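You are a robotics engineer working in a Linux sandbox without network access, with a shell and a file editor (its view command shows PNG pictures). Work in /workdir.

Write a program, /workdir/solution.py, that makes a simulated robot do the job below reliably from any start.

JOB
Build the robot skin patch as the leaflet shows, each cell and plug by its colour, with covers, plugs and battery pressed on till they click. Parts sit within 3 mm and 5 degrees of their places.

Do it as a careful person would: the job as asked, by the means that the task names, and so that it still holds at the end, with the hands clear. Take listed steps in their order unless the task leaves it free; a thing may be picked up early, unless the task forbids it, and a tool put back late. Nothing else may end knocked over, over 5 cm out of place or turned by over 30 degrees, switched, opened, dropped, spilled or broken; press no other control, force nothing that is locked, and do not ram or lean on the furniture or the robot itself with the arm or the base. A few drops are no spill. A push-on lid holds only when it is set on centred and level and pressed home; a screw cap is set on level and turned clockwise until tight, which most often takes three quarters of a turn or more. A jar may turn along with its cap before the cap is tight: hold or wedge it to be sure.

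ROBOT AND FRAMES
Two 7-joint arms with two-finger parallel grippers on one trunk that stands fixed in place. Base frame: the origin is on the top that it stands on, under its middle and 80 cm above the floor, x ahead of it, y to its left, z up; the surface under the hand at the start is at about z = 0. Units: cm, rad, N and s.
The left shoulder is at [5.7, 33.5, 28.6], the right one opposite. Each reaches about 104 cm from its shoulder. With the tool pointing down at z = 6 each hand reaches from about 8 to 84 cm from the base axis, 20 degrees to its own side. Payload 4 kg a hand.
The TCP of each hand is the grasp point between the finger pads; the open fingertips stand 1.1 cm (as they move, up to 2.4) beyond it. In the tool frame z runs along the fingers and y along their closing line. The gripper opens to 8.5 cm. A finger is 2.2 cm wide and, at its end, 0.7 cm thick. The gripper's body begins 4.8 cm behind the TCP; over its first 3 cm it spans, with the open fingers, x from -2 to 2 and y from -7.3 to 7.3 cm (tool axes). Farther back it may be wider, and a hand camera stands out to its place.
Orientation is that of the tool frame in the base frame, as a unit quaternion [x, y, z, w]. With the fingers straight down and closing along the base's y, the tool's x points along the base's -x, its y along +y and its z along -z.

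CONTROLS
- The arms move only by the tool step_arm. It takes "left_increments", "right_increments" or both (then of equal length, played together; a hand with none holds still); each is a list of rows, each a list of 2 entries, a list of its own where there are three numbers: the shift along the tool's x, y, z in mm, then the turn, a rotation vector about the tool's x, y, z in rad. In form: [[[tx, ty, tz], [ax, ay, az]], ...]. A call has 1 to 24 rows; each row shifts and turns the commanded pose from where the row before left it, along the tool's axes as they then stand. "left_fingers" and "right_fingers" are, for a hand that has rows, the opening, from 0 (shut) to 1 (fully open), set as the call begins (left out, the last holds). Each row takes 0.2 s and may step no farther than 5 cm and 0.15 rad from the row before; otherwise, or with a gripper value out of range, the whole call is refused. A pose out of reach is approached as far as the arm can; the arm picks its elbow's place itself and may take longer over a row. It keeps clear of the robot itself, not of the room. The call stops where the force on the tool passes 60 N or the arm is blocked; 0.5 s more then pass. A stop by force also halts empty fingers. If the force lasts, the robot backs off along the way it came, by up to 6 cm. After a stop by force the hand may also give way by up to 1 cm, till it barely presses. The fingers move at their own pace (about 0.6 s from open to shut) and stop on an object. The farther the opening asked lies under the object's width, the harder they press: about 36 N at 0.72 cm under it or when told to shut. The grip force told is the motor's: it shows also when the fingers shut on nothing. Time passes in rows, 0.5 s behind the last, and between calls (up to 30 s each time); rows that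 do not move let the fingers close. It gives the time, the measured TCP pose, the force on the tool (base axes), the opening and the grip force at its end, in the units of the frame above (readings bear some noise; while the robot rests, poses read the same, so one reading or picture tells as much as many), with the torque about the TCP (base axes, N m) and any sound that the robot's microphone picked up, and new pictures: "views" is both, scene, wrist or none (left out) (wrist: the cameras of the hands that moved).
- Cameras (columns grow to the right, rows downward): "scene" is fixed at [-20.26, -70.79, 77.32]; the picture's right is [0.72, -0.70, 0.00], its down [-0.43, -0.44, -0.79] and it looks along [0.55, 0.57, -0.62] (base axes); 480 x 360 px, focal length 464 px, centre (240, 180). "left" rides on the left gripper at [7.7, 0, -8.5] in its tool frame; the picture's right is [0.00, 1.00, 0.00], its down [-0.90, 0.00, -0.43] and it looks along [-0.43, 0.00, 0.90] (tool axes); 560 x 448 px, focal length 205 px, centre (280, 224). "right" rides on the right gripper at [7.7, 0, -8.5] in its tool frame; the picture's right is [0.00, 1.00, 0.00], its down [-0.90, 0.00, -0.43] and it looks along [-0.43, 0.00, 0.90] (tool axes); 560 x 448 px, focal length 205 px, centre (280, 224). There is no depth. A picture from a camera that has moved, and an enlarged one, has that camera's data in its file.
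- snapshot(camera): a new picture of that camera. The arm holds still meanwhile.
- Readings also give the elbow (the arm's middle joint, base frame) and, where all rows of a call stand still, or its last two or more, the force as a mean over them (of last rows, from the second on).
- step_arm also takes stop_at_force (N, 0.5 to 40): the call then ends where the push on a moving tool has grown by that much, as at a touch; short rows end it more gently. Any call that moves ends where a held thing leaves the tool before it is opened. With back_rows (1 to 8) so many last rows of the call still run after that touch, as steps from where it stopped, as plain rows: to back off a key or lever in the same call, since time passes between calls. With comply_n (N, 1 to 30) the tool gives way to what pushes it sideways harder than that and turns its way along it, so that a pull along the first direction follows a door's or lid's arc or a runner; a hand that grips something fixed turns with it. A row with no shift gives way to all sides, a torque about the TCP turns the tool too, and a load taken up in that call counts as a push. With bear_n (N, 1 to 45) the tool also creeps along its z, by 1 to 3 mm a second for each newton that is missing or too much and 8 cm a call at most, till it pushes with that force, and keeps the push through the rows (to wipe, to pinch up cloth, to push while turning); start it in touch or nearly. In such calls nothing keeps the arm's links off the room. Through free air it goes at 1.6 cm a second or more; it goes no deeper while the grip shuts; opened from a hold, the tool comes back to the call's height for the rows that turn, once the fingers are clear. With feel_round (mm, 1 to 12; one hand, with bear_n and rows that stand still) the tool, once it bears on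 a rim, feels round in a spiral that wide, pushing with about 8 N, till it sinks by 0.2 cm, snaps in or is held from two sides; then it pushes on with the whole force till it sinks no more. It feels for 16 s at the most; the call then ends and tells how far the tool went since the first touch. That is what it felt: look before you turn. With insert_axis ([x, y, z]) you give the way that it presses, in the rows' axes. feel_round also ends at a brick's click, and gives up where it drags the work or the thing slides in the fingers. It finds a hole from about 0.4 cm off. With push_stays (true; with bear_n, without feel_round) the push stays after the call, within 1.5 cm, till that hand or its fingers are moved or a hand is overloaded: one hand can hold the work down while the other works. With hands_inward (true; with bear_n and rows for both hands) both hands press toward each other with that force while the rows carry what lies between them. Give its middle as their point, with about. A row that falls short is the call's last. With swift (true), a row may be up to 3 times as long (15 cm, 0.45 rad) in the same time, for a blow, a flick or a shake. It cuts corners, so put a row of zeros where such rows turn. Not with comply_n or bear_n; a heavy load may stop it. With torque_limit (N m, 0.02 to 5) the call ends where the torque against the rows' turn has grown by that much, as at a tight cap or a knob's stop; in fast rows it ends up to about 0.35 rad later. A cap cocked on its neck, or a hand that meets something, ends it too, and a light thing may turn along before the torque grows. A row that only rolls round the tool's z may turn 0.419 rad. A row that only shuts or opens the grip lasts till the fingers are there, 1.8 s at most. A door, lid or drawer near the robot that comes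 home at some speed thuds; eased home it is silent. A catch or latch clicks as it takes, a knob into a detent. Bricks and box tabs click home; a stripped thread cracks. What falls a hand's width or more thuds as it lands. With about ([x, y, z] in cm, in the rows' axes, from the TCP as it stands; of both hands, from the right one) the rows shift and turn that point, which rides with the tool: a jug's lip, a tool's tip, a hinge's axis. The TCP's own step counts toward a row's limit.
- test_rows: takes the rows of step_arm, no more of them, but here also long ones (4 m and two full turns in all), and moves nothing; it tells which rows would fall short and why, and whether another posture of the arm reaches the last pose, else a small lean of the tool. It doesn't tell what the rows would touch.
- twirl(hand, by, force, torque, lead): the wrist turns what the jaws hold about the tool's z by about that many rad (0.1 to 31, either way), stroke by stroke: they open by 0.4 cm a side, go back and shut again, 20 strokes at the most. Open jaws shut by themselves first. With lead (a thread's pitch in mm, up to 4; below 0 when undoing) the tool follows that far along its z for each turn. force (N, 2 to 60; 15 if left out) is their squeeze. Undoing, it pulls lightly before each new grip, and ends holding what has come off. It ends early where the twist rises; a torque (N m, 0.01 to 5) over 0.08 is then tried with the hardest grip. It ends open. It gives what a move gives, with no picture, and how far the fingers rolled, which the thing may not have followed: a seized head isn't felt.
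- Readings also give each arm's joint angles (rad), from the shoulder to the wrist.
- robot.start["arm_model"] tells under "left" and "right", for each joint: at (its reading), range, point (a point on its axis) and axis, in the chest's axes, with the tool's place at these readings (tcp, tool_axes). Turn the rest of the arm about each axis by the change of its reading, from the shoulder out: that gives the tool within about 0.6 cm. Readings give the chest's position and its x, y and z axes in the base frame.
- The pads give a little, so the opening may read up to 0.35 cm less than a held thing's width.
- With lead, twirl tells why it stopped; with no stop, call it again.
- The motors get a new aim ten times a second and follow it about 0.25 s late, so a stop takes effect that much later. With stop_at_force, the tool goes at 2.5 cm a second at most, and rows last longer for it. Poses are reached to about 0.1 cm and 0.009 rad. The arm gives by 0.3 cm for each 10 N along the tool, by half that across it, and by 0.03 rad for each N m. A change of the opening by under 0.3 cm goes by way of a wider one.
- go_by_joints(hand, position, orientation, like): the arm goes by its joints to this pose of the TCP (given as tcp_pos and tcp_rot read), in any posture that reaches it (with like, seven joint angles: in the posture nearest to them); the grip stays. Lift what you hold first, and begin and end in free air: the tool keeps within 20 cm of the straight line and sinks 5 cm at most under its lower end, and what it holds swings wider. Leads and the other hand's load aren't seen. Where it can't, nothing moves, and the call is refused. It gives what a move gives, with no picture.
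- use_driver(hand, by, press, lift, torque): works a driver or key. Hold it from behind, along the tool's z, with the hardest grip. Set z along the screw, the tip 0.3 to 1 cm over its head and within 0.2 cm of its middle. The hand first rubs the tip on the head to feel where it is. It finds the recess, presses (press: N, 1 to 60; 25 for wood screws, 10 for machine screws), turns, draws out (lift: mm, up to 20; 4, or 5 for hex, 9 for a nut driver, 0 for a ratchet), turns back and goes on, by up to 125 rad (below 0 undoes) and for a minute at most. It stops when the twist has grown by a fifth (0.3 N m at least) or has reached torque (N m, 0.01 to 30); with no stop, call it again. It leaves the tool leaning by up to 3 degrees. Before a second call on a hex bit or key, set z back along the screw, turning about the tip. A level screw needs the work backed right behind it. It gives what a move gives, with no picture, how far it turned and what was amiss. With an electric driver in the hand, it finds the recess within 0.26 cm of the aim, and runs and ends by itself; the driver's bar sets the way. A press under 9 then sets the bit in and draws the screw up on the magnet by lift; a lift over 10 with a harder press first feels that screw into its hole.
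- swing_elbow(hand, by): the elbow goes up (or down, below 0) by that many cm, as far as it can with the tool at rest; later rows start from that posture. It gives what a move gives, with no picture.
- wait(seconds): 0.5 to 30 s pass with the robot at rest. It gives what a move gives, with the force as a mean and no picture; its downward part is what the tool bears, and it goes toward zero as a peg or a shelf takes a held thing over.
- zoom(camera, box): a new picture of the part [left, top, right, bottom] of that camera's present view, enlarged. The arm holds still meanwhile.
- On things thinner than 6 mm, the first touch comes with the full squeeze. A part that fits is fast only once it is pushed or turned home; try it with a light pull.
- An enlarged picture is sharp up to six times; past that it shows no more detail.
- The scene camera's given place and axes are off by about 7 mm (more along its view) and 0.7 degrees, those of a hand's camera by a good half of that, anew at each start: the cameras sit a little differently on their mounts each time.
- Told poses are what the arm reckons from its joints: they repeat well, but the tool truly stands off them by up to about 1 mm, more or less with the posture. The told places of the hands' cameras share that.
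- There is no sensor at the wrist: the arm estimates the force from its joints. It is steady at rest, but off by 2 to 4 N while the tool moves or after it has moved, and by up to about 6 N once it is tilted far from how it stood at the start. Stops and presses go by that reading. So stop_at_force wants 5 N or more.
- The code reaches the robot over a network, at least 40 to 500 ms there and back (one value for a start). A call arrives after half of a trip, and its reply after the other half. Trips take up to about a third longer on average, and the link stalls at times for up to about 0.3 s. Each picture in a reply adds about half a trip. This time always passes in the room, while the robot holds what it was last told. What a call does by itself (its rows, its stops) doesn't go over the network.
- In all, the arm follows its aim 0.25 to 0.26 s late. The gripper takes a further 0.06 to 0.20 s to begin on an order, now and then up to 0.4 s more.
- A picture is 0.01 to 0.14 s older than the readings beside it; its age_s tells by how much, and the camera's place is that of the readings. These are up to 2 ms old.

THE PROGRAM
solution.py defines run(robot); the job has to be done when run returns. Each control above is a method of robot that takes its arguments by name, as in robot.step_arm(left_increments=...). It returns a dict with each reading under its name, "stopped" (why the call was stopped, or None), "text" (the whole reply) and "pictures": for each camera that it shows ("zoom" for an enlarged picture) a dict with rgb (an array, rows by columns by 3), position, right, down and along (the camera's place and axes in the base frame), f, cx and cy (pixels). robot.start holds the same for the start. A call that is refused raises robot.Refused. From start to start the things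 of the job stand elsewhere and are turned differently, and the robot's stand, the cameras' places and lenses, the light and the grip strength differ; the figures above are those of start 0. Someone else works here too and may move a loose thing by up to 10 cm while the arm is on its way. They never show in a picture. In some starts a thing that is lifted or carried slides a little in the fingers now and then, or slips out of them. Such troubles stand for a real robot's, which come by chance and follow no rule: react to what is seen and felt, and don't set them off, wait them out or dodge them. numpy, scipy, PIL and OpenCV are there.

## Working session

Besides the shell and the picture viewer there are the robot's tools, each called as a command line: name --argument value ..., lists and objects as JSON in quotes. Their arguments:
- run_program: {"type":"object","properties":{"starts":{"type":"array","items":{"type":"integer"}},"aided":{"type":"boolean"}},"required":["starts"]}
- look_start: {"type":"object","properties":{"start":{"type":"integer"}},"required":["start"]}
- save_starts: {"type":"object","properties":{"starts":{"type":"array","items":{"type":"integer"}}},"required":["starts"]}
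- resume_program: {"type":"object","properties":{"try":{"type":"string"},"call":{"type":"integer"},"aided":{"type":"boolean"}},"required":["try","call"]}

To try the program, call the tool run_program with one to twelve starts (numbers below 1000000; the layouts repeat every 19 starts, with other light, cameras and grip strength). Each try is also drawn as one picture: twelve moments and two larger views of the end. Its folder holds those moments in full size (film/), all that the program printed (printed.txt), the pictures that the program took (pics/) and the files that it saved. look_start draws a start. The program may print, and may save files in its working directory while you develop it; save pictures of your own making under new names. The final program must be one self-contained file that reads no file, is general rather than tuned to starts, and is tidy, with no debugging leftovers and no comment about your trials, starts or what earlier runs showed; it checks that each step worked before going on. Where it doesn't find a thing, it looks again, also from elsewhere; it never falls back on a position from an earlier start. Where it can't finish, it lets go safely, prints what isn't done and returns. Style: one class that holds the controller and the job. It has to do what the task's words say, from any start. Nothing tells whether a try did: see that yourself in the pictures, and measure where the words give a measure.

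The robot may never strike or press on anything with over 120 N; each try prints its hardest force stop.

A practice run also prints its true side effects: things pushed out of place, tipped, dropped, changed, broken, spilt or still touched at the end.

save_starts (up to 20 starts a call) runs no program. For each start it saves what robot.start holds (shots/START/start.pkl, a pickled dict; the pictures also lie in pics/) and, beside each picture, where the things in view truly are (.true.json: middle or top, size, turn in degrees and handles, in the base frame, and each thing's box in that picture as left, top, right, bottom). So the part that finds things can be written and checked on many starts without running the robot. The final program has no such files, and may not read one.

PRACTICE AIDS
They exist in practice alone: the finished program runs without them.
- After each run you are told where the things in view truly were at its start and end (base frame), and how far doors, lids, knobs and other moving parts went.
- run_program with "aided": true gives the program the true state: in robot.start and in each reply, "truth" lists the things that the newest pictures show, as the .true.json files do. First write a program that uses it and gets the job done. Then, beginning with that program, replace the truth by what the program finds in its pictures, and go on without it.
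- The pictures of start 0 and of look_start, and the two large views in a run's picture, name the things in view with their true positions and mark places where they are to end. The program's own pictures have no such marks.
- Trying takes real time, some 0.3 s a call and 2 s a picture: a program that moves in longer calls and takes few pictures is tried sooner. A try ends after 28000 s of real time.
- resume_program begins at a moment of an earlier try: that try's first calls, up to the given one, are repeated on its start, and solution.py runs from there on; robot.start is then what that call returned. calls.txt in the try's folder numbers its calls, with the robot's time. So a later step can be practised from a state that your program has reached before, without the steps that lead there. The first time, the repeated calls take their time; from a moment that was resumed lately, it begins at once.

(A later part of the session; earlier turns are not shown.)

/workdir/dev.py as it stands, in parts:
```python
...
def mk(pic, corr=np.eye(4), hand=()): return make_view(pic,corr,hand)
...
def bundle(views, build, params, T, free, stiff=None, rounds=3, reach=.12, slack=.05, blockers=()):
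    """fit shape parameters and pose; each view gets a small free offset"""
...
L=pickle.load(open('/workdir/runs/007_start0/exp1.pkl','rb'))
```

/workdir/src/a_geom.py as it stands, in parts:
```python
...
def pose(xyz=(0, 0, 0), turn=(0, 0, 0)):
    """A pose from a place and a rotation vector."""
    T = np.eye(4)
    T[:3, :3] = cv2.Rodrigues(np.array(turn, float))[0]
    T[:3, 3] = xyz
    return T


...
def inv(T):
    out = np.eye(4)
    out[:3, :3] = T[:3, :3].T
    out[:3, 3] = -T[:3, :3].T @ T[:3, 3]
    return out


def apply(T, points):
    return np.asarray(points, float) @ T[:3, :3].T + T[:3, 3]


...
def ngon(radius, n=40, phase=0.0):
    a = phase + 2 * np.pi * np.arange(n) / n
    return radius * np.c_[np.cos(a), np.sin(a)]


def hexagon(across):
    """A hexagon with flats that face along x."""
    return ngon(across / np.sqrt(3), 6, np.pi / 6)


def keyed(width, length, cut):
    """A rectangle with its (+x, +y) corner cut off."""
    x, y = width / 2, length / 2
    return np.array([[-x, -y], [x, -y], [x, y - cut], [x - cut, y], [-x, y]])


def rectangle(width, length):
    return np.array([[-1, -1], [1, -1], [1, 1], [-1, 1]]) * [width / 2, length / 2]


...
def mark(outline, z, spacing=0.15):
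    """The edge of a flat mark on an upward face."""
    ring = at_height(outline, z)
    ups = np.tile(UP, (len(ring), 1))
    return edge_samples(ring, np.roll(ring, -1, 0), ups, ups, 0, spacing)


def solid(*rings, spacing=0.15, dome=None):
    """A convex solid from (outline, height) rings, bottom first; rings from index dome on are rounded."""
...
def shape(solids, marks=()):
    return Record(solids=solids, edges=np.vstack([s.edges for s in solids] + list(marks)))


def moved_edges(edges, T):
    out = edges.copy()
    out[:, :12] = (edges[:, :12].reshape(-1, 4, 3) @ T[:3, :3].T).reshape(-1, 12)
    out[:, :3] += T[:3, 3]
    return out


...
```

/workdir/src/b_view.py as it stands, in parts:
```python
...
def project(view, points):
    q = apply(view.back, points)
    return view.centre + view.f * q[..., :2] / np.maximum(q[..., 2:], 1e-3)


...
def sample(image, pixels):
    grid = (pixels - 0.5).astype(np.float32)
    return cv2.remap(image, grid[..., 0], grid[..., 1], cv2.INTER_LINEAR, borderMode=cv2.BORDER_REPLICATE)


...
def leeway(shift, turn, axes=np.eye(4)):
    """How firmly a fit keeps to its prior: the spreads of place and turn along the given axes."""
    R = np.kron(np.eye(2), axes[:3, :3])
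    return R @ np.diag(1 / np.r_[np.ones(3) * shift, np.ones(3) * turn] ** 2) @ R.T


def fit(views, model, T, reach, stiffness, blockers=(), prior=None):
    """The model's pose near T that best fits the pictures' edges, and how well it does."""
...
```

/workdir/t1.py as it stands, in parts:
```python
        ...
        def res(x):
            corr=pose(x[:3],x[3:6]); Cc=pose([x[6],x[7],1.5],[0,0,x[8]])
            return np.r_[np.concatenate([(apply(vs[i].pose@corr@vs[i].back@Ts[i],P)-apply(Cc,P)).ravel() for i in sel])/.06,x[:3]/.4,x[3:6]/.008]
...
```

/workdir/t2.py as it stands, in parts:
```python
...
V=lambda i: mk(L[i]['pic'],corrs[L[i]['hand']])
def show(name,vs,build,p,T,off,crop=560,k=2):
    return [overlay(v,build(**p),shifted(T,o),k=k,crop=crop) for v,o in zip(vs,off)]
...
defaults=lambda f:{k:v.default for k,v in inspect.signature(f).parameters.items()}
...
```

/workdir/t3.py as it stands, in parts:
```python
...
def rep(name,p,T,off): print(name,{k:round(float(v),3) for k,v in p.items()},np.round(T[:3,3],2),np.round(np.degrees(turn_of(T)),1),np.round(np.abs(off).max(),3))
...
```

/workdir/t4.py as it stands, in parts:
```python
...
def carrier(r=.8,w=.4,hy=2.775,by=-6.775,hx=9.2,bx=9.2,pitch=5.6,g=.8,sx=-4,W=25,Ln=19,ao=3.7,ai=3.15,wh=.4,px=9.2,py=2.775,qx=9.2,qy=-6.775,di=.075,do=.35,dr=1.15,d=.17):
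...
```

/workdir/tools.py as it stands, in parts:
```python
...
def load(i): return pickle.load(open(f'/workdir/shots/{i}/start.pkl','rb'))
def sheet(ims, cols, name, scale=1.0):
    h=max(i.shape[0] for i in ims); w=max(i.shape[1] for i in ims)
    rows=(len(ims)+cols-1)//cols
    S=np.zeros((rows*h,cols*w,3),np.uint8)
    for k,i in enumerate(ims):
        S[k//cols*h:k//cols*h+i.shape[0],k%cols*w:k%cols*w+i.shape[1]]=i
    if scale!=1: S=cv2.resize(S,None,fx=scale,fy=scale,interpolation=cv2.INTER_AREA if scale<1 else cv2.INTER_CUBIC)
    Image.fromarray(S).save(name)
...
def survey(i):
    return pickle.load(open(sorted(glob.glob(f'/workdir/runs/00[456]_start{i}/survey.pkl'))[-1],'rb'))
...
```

```bash
cd /workdir && sed -i 's/x\[7\],1.5\]/x[7],1.42]/' t1.py && python t1.py | grep -v '^[lr{]' && python t3.py && python - <<'EOF'
from tools import *
for i in range(19):
    tr=json.load(open(glob.glob(f'shots/{i}/pics/*scene.true.json')[0]))['things']
    c=tr[0]; P=np.array([t['centre'] for t in tr[1:]])
    print(i,c['centre'],c['yaw'],c['foot_top_z'],len(tr),'x',P[:,0].min(),P[:,0].max(),'y',P[:,1].min(),P[:,1].max(),'tilts',[t['tilt'] for t in tr if t['tilt']], [(t['centre'][:2],t['yaw']) for t in tr if 'hub' in t['name']])
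EOF
```

```text
[]
[0, 1, 2, 3, 4] [-0.012  0.112  0.189] [-0.03  0.19  0.05] [28.132  2.556] -89.41 0.016
[0, 3, 4] [-0.004  0.121  0.187] [-0.02  0.16  0.05] [28.131  2.561] -89.41 0.018
[0, 1, 2, 3, 4, 5, 6] [-0.025  0.083  0.184] [-0.08  0.19  0.15] [28.132  2.552] -89.49 0.018
[0, 1, 2, 3, 4] [-0.178  0.073 -0.396] [-0.37 -0.31 -0.11] [28.226  2.847] -89.27 0.02
[0, 3, 4] [-0.169  0.093 -0.387] [-0.33 -0.33 -0.11] [28.228  2.851] -89.26 0.022
[0, 1, 2, 3, 4, 5, 6] [-0.159  0.084 -0.402] [-0.35 -0.35 -0.06] [28.236  2.845] -89.34 0.025
cell {'a': 3.016, 'h': 1.487, 'c': 0.103, 'r': 0.76, 'H': 1.828, 'c2': 0.103, 'dr': 1.154, 'd': 0.143, 'b': 0.1} [38.42 29.04  0.57] [  0.1   0.2 -89.5] 0.021
cover {'a': 4.199, 'h': 1.844, 'c': 0.129, 'cw': 0.121, 'r': 0.906} [ 37.42 -26.44   0.5 ] [  0.1   0.2 -93.5] 0.03
hub {'w': 4.007, 'l': 10.882, 'h': 1.684, 'cut': 0.905, 'r': 1.266, 'y0': 3.227, 'y1': -0.212, 'y2': -3.638, 'r0': 0.697, 'r1': 0.569, 'r2': 0.491, 'x': -0.017} [ 22.79 -24.53   0.56] [ 0.3  0.5 -6.9] 0.022
black {'r': 0.856, 'pin': 0.532, 'ph': 0.862, 'h': 2.621, 'c': 0.097, 'rod': 0.332, 'H': 5.631} [24.64 22.76  0.68] [ 0.2  0.2 18.5] 0.014
yellow {'r': 0.851, 'pin': 0.436, 'ph': 0.824, 'h': 2.583, 'c': 0.098, 's': 0.61, 'sz': 2.673} [19.53 22.32  0.13] [ 0.2 -0.  39.1] 0.012
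red {'r': 0.959, 'pin': 0.365, 'ph': 0.856, 'h': 2.494, 'c': 0.003} [19.25 29.68  0.14] [ 0.1 -0.3 31. ] 0.009
0 [28.1, 2.6, 1.0] -90.0 [0.0, 1.9] 16 x 22.7 40.8 y -43.1 46.0 tilts [13] [([22.7, -24.7], -7.0)]
1 [26.3, 0.4, 1.0] 1.0 [0.0, 1.9] 16 x 21.4 39.0 y -47.7 46.8 tilts [13, 14] [([21.4, -22.8], -8.0)]
2 [27.3, -4.4, 1.0] -96.0 [0.0, 1.9] 16 x 19.2 40.9 y -53.9 36.0 tilts [5] [([19.2, -32.2], 61.0)]
3 [23.8, -12.4, 1.0] -95.0 [0.0, 1.9] 16 x 18.4 36.1 y -64.3 30.2 tilts [] [([18.4, -35.9], -1.0)]
4 [30.4, -7.3, 1.0] -86.0 [0.0, 1.9] 16 x 21.1 41.8 y -50.2 36.9 tilts [13] [([21.1, -31.8], -15.0)]
5 [26.0, -5.8, 1.0] -175.0 [0.0, 1.9] 16 x 19.1 39.8 y -55.0 39.8 tilts [5] [([19.1, -32.3], -52.0)]
6 [28.9, 1.9, 1.0] -86.0 [0.0, 1.9] 16 x 20.1 42.3 y -43.4 46.1 tilts [16, 6, 11] [([20.1, -29.6], -120.0)]
7 [28.0, 1.4, 1.0] -1.0 [0.0, 1.9] 16 x 21.5 42.5 y -41.2 45.2 tilts [15, 14, 14] [([21.5, -27.6], -46.0)]
8 [31.0, 0.0, 1.0] -90.0 [0.0, 1.9] 16 x 19.6 40.1 y -50.6 46.7 tilts [13, 5] [([19.6, -31.4], 79.0)]
9 [25.5, 0.8, 1.0] -165.0 [0.0, 1.9] 16 x 20.0 40.1 y -42.0 41.4 tilts [6, 13] [([20.0, -29.2], -75.0)]
10 [21.1, -7.6, 1.0] -95.0 [0.0, 1.9] 16 x 16.6 35.9 y -53.7 36.3 tilts [17, 5, 13] [([16.6, -53.7], 24.0)]
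11 [23.2, -3.5, 1.0] -87.0 [0.0, 1.9] 16 x 15.1 35.5 y -56.5 39.4 tilts [6] [([15.1, -24.4], -94.0)]
12 [31.0, 0.4, 1.0] -91.0 [0.0, 1.9] 16 x 20.9 41.9 y -50.8 43.6 tilts [22] [([20.9, -20.0], -89.0)]
13 [31.4, -4.6, 1.0] -91.0 [0.0, 1.9] 16 x 21.0 40.3 y -54.0 39.2 tilts [] [([21.0, -25.1], -22.0)]
14 [27.0, -9.1, 1.0] -84.0 [0.0, 1.9] 16 x 23.8 42.8 y -54.3 37.1 tilts [13, 11, 9] [([23.8, -33.4], -176.0)]
15 [23.3, -5.1, 1.0] -93.0 [0.0, 1.9] 16 x 19.4 42.9 y -47.0 38.5 tilts [12, 6] [([19.4, -28.9], 120.0)]
16 [23.4, -3.0, 1.0] -93.0 [0.0, 1.9] 16 x 14.9 36.1 y -54.9 39.8 tilts [6] [([14.9, -21.9], -59.0)]
17 [27.2, 2.7, 1.0] -86.0 [0.0, 1.9] 16 x 22.3 40.6 y -49.5 46.1 tilts [18] [([22.3, -24.9], -43.0)]
18 [29.8, 4.8, 1.0] -91.0 [0.0, 1.9] 16 x 20.0 42.3 y -38.2 49.9 tilts [17, 21, 6, 12] [([20.0, -19.6], 81.0)]
```

```bash
cd /workdir && python -c "
from tools import *
S=[survey(i)['log'] for i in (4,8,9,12,16,17)]
sheet([s[k]['pic']['rgb'] for s in S for k in (1,3)],4,'tmp/a.png',0.85)"
```

```text
(no output)
```

View /workdir/tmp/a.png

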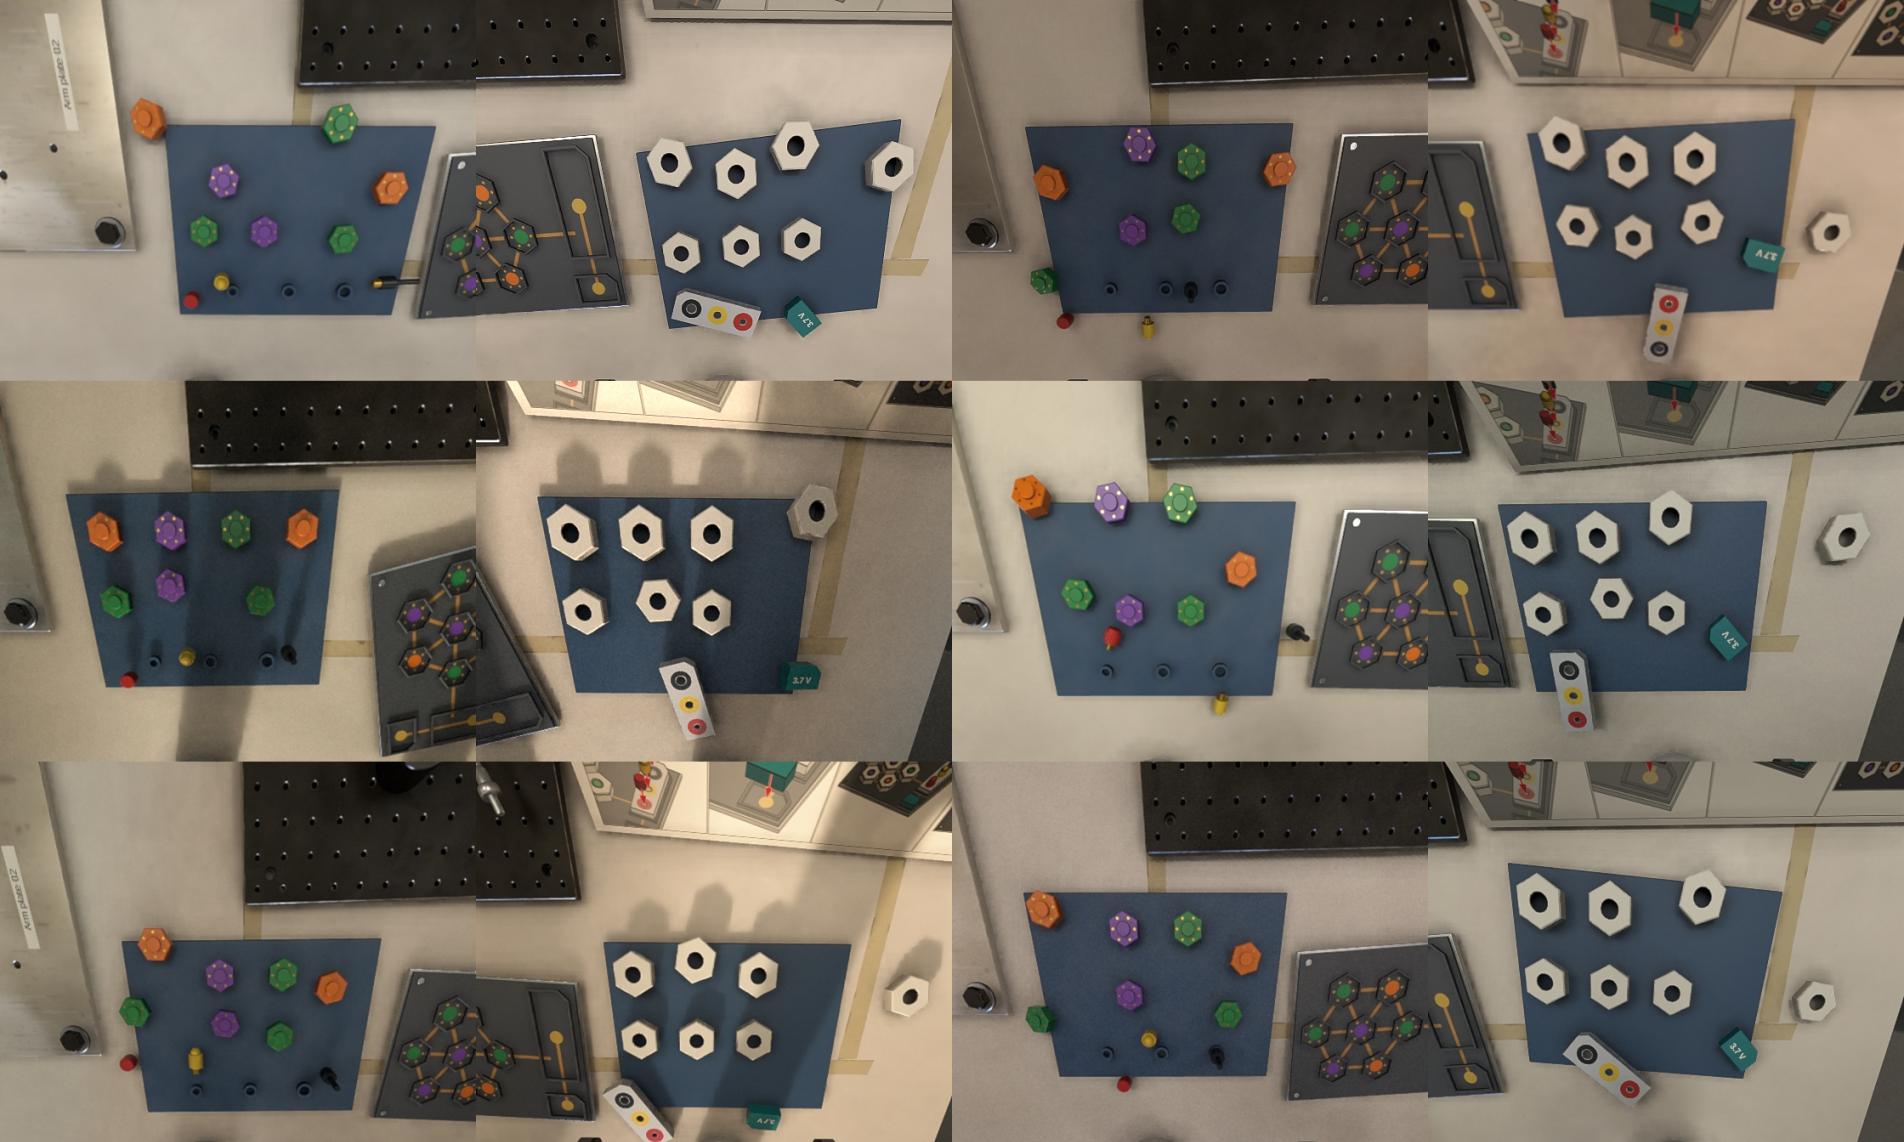

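```bash
cd /workdir && cat > t5.py <<'EOF'
from dev import *
corrs=pickle.load(open('tmp/corr0.pkl','rb'))
def mat(rep,h):
    T=np.eye(4); T[:3,:3]=Rotation.from_quat(rep[h+'_tcp_rot']).as_matrix(); T[:3,3]=rep[h+'_tcp_pos']; return T
ims=[]; k=30
for i,ax,off in ((34,1,-1.1),(36,1,-1.1),(40,0,0)):
    v=mk(L[i]['pic'],corrs['left']); T=mat(L[i]['move'],'right'); print(L[i]['move']['right_grip_width'], apply(inv(T),v.eye))
    a,z=np.meshgrid(np.arange(-9*k,12*k)/k,np.arange(4*k,-22*k,-1)/k)
    P=np.zeros(a.shape+(3,)); P[...,ax]=a; P[...,1-ax]=off; P[...,2]=z
    im=sample(np.clip(255*(v.rgb/140.)**.6,0,255).astype(np.uint8),project(v,apply(T,P)))
    for g in range(-9,12): cv2.line(im,((g+9)*k,0),((g+9)*k,9999),(0,255,255) if g%5==0 else (90,140,140),1)
    for g in range(4,-22,-1): cv2.line(im,(0,(4-g)*k),(9999,(4-g)*k),(0,255,255) if g%5==0 else (90,140,140),1)
    ims.append(im)
sheet(ims,3,'tmp/a.png')
sheet([load(i)['pictures']['scene']['rgb'] for i in (3,10,14,18)],2,'tmp/b.png',1.8)
EOF
python t5.py
```

```text
8.53 [-3.51542795e+01  2.38509084e-03 -5.36899062e+00]
1.67 [-3.51542672e+01  2.41253531e-03 -5.37899189e+00]
1.65 [  0.09365004 -35.18086897  -5.42990968]
```

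View /workdir/tmp/a.png

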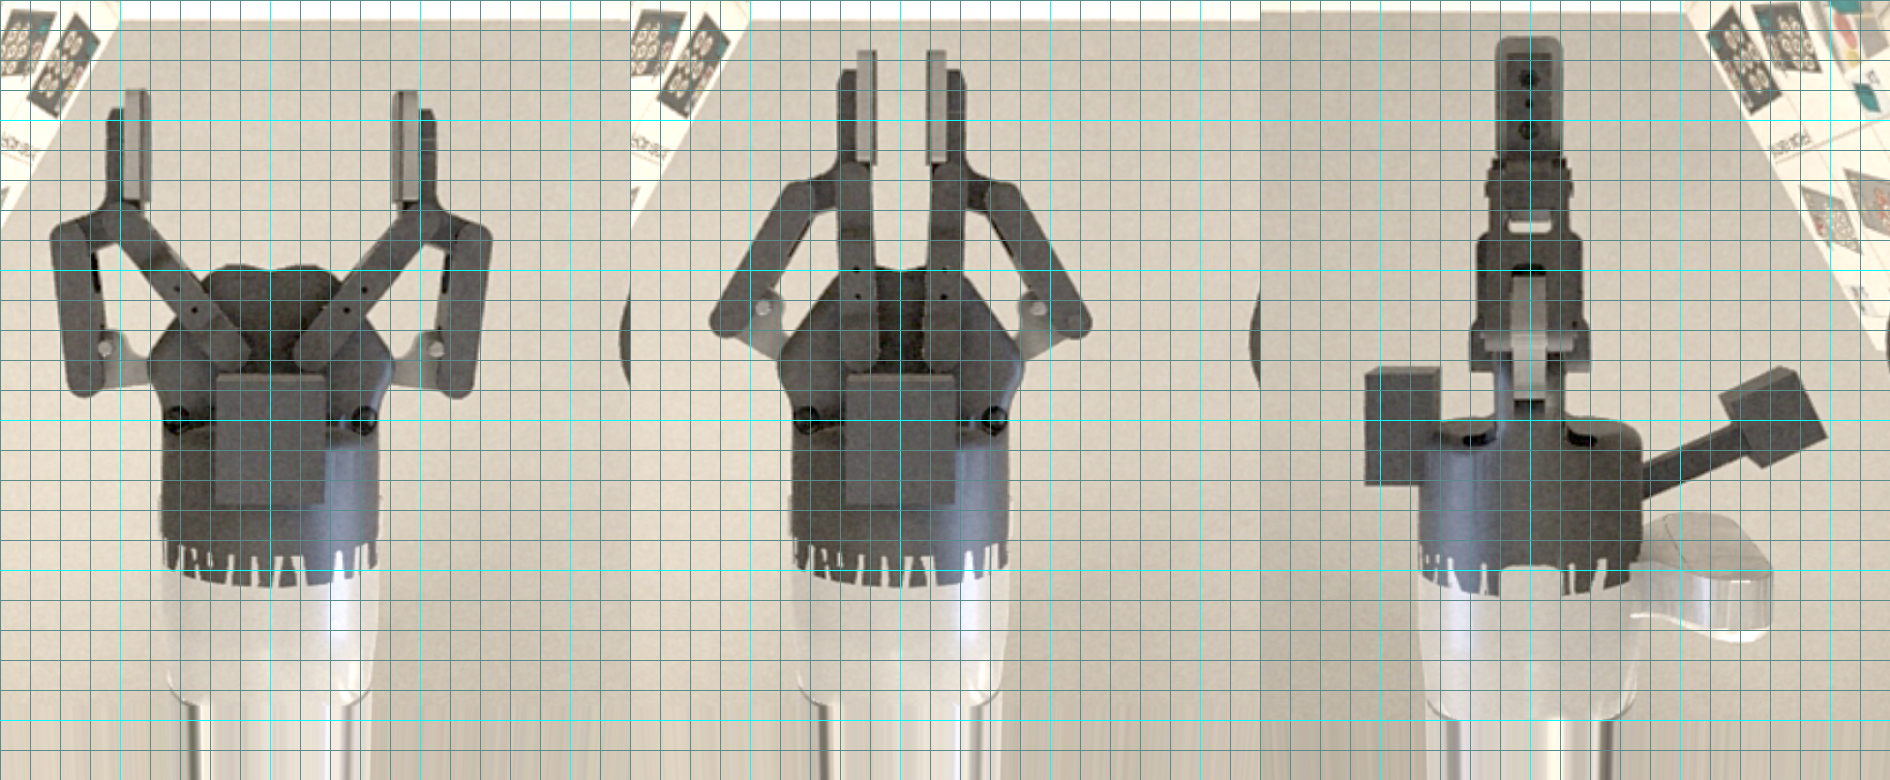

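View /workdir/tmp/b.png

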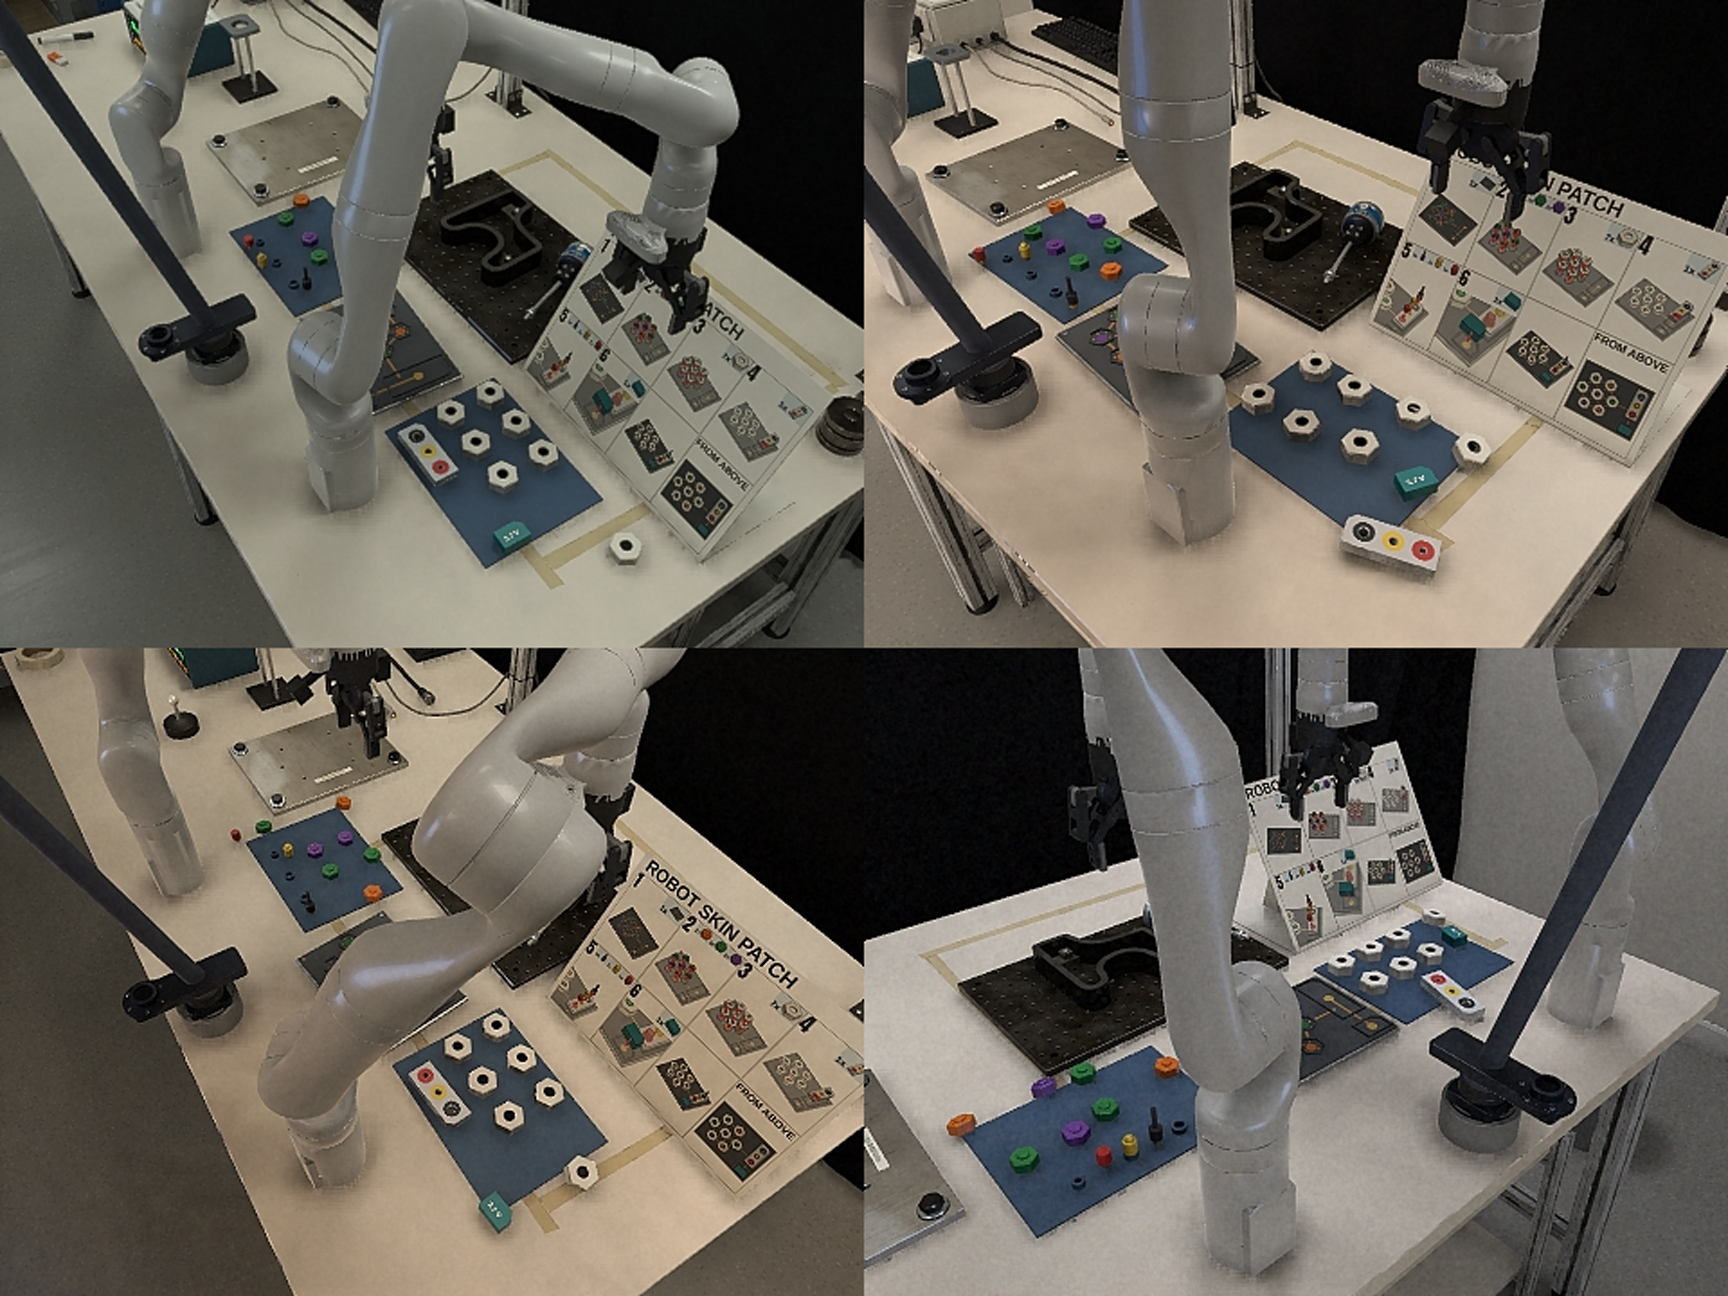

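```bash
cd /workdir && python - <<'EOF'
from tools import *
for i in (0,3,7,12,18):
    s=load(i); m=s['arm_model']
    if i==0: print({k:(v if not isinstance(v,(list,dict)) else str(v)[:600]) for k,v in m['left'].items()} if isinstance(m['left'],dict) else m['left'])
    print(i,s['chest position'],s['chest axes'],[round(s['pictures'][h]['f'],1) for h in ('left','right')], s['left_tcp_pos'], s['right_tcp_pos'])
P=np.array([load(i)[h+'_tcp_pos'] for i in range(19) for h in ('left','right')]); print(P.min(0),P.max(0))
print(sorted(round(load(i)['pictures'][h]['f']) for i in range(19) for h in ('left','right')))
EOF
cat > src/c_parts.py <<'EOF'


# ---------------------------------------------------------------- the kit (a part's origin is under its middle)

DECK, WALLS, MAT = 1.42, 1.9, 0.6
SEATS = np.vstack([[0, 0], ngon(5.6, 6)]) + [-4.0, 0]
HUB_POCKET, BATTERY_POCKET = np.array([9.2, 2.79]), np.array([9.2, -6.78])
SOCKETS = {"red": (-3.64, 0.49), "yellow": (-0.21, 0.57), "black": (3.23, 0.7)}
CELL_COLOURS = ("green", "orange", "purple")


def rod(radius, low, high, bevel=0.0):
    rings = [(ngon(radius, 24), low), (ngon(radius, 24), high - bevel)]
    return solid(*rings, *([(ngon(radius - bevel, 24), high)] if bevel else []))


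def trace(a, b, trim):
    """The two long edges of a copper trace from a to b, without its ends."""
    edges = mark(rectangle(np.linalg.norm(b - a) - 2 * trim, 0.41), 0, 0.2)
    return moved_edges(edges[np.abs(edges[:, 3]) > 0.5], pose([*(a + b) / 2, 0], [0, 0, np.arctan2(*(b - a)[::-1])]))


def make_kind(name, colour, model, grip, order, clicks=False, entry=0.5):
    """A kind of part: grip is the width, first heading, half length and height range of its gripping faces,
    order the number of turns that leave it the same, and entry how far it sinks from first touch to home."""
    corners = np.vstack([s.corners for s in model.solids])
    width, heading, half, low, high = grip
    return Record(name=name, colour=colour, model=model, corners=corners, width=width, heading=heading, half=half,
                  low=low, high=high, middle=np.array([0, 0, (low + high) / 2]), order=order, clicks=clicks, entry=entry,
                  radius=np.linalg.norm(corners[:, :2], axis=1).max())


def make_plug(colour, pin, radius, *top):
    tip = solid((ngon(pin - 0.1, 24), 0), (ngon(pin, 24), 0.1), (ngon(pin, 24), 1.0))
    model = shape([tip, rod(radius, 1.0, 2.72, 0.1), *top])
    return make_kind(colour + " plug", colour, model, (1.7, 0, 0, 1.0, 2.62), 24, True, 1.0)


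CELL_SHAPE = shape([solid((hexagon(2.81), 0), (hexagon(3.01), 0.1), (hexagon(3.01), 1.385), (hexagon(2.81), 1.485)),
                    rod(0.76, 1.485, 1.83, 0.1)], [mark(ngon(0.145, 8) + dot, 1.485) for dot in ngon(1.153, 6)])
CELLS = {colour: make_kind(colour + " cell", colour, CELL_SHAPE, (3.0, np.pi / 2, 0.87, 0.1, 1.39), 6) for colour in CELL_COLOURS}
COVER = make_kind("cover", "white", shape([solid((hexagon(4.19), 0), (hexagon(4.19), 1.72), (hexagon(3.95), 1.845))],
                                          [mark(ngon(0.905, 30), 1.845)]), (4.16, np.pi / 2, 1.2, 0, 1.72), 6, True, 1.5)
HUB = make_kind("hub", "white", shape([solid((keyed(4.0, 10.88, 0.9), 0), (keyed(4.0, 10.88, 0.9), 1.69))],
                                      [mark(ngon(r, 30) + [0, y], 1.69) for y, mouth in SOCKETS.values() for r in (1.265, mouth)]),
                (4.0, np.pi / 2, 4.5, 0, 1.69), 1)
BATTERY = make_kind("battery", "teal", shape([solid((keyed(4.43, 3.02, 0.9), 0), (keyed(4.43, 3.02, 0.9), 1.86))]),
                    (3.0, 0, 1.3, 0, 1.86), 1, True)
PLUGS = {"red": make_plug("red", 0.34, 0.87),
         "yellow": make_plug("yellow", 0.43, 0.85, solid(*[(ngon(0.61 * np.cos(a), 24), 2.8 + 0.61 * np.sin(a))
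                                                           for a in np.linspace(-0.13, 1.4, 6)], dome=1)),
         "black": make_plug("black", 0.52, 0.85, rod(0.33, 2.72, 5.72))}
HOLDER = make_kind("holder", "blue", shape([rod(0.97, 0, 0.8)], [mark(ngon(r, 24), 0.8) for r in (0.6, 0.73)]), (1.9, 0, 0, 0, 0.8), 24)
CARRIER = shape([], [mark(ngon(0.81, 20) + spot, 0) for spot in [*SEATS, HUB_POCKET, BATTERY_POCKET]]
                + [mark(ngon(0.178, 6) + seat + dot, 0) for seat in SEATS for dot in ngon(1.148, 6)]
                + [trace(a, b, 2.15) for k, a in enumerate(SEATS) for b in SEATS[:k] if np.linalg.norm(a - b) < 6]
                + [trace(SEATS[1] + [2.2, 0], np.array([6.4, 0]), 0), trace(HUB_POCKET - [0, 1], HUB_POCKET - [0, 5], 0)])


def leaflet_steps(seat_colours):
    """The leaflet's steps in order, each a list of slots: a kind of part and its pose on the carrier."""
    steps = [[(CELLS[colour], [*seat, 0]) for seat, colour in zip(SEATS, seat_colours)],
             [(COVER, [*seat, 0]) for seat in SEATS],
             [(HUB, [*HUB_POCKET, 0])],
             [(PLUGS[colour], [*(HUB_POCKET + [0, y]), 0.69]) for colour, (y, _) in SOCKETS.items()],
             [(BATTERY, [*BATTERY_POCKET, 0])]]
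    return [[Record(kind=kind, pose=pose(xyz), filled=False, fast=False, tries=0) for kind, xyz in step] for step in steps]


def middle_of(part):
    return apply(part.pose, part.kind.middle)
EOF
cat > t6.py <<'EOF'
from t3 import *
def holder(r=.97,h=.8,a=.6,b=.73): return shape([solid((ngon(r,24),0),(ngon(r,24),h))], [mark(ngon(a,24),h-(b-a)),mark(ngon(b,24),h)])
vs=[V(i) for i in (17,20,21,24)]; p=defaults(holder); m=holder()
T,s=max((fit(vs,m,pose([24+dx,25.5+dy,.6]),.6,leeway([1,1,.1],.01)) for dx in (-1,0,1) for dy in (-1,0,1)),key=lambda r:r[1]); print(s)
p,T,off=bundle(vs,holder,p,T,list(p),reach=.15); rep('holder',p,T,off)
sheet(show('',vs,holder,p,T,off,400),4,'tmp/a.png')
EOF
python t6.py
```

```text
{'at': '[-0.48799, 0.43947, -1.01334, 1.44182, 0.37263, 1.46416, 2.62061]', 'range': '[[-3.05433, 3.05433], [-2.19911, 2.19911], [-3.05433, 3.05433], [0.03491, 2.53073], [-3.05433, 3.05433], [-2.04204, 2.04204], [-3.05433, 3.05433]]', 'point': '[[6.0, 33.0, -12.83], [5.75, 33.47, 0.0], [13.36, 38.23, 19.04], [20.99, 41.9, 38.31], [38.69, 31.06, 36.31], [47.81, 25.8, 35.18], [47.81, 25.8, 18.44]]', 'axis': '[[0.0, 0.0, -1.0], [-0.4688, 0.8833, 0.0], [0.3758, 0.1995, 0.905], [0.4303, 0.8273, -0.3611], [0.8623, -0.4951, -0.1068], [0.498, 0.8672, 0.0009], [0.0002, 0.001, -1.0]]', 'slides': '[False, False, False, False, False, False, False]', 'tcp': '[47.81, 25.81, 4.23]', 'tool_axes': '[[-1.0, 0.0004, -0.0002], [0.0004, 1.0, 0.001], [0.0002, 0.001, -1.0]]'}
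0 [-0.01, -0.01, 28.58] [[1.0, -0.0002, 0.0], [0.0002, 1.0, 0.0], [0.0, 0.0, 1.0]] [205.0, 205.0] [47.82, 25.8, 32.8] [43.63, -14.72, 26.76]
3 [-0.01, -0.0, 28.57] [[1.0, -0.0002, 0.0], [0.0002, 1.0, 0.0], [0.0, 0.0, 1.0]] [205.0, 205.0] [37.21, -5.5, 25.93] [46.28, -48.38, 28.1]
7 [-0.0, 0.0, 28.6] [[1.0, -0.0002, 0.0], [0.0002, 1.0, 0.0], [0.0, 0.0, 1.0]] [205.0, 205.0] [49.36, 22.71, 25.04] [49.85, -21.67, 30.73]
12 [-0.02, 0.0, 28.58] [[1.0, 0.0, 0.0], [0.0, 1.0, 0.0], [0.0, 0.0, 1.0]] [205.0, 205.0] [40.4, 22.05, 31.91] [49.17, -23.05, 29.28]
18 [-0.01, 0.0, 28.59] [[1.0, 0.0, 0.0], [0.0, 1.0, 0.0], [0.0, 0.0, 1.0]] [205.0, 205.0] [39.94, 22.76, 31.36] [44.2, -12.78, 27.59]
[ 36.19 -48.38  25.04] [54.09 29.7  34.84]
[205, 205, 205, 205, 205, 205, 205, 205, 205, 205, 205, 205, 205, 205, 205, 205, 205, 205, 205, 205, 205, 205, 205, 205, 205, 205, 205, 205, 205, 205, 205, 205, 205, 205, 205, 205, 205, 205]
0.3764967915688625
holder {'r': 0.993, 'h': 0.952, 'a': 0.6, 'b': 0.728} [24.45 25.36  0.63] [-0.1 -1.4  4.8] 0.014
```

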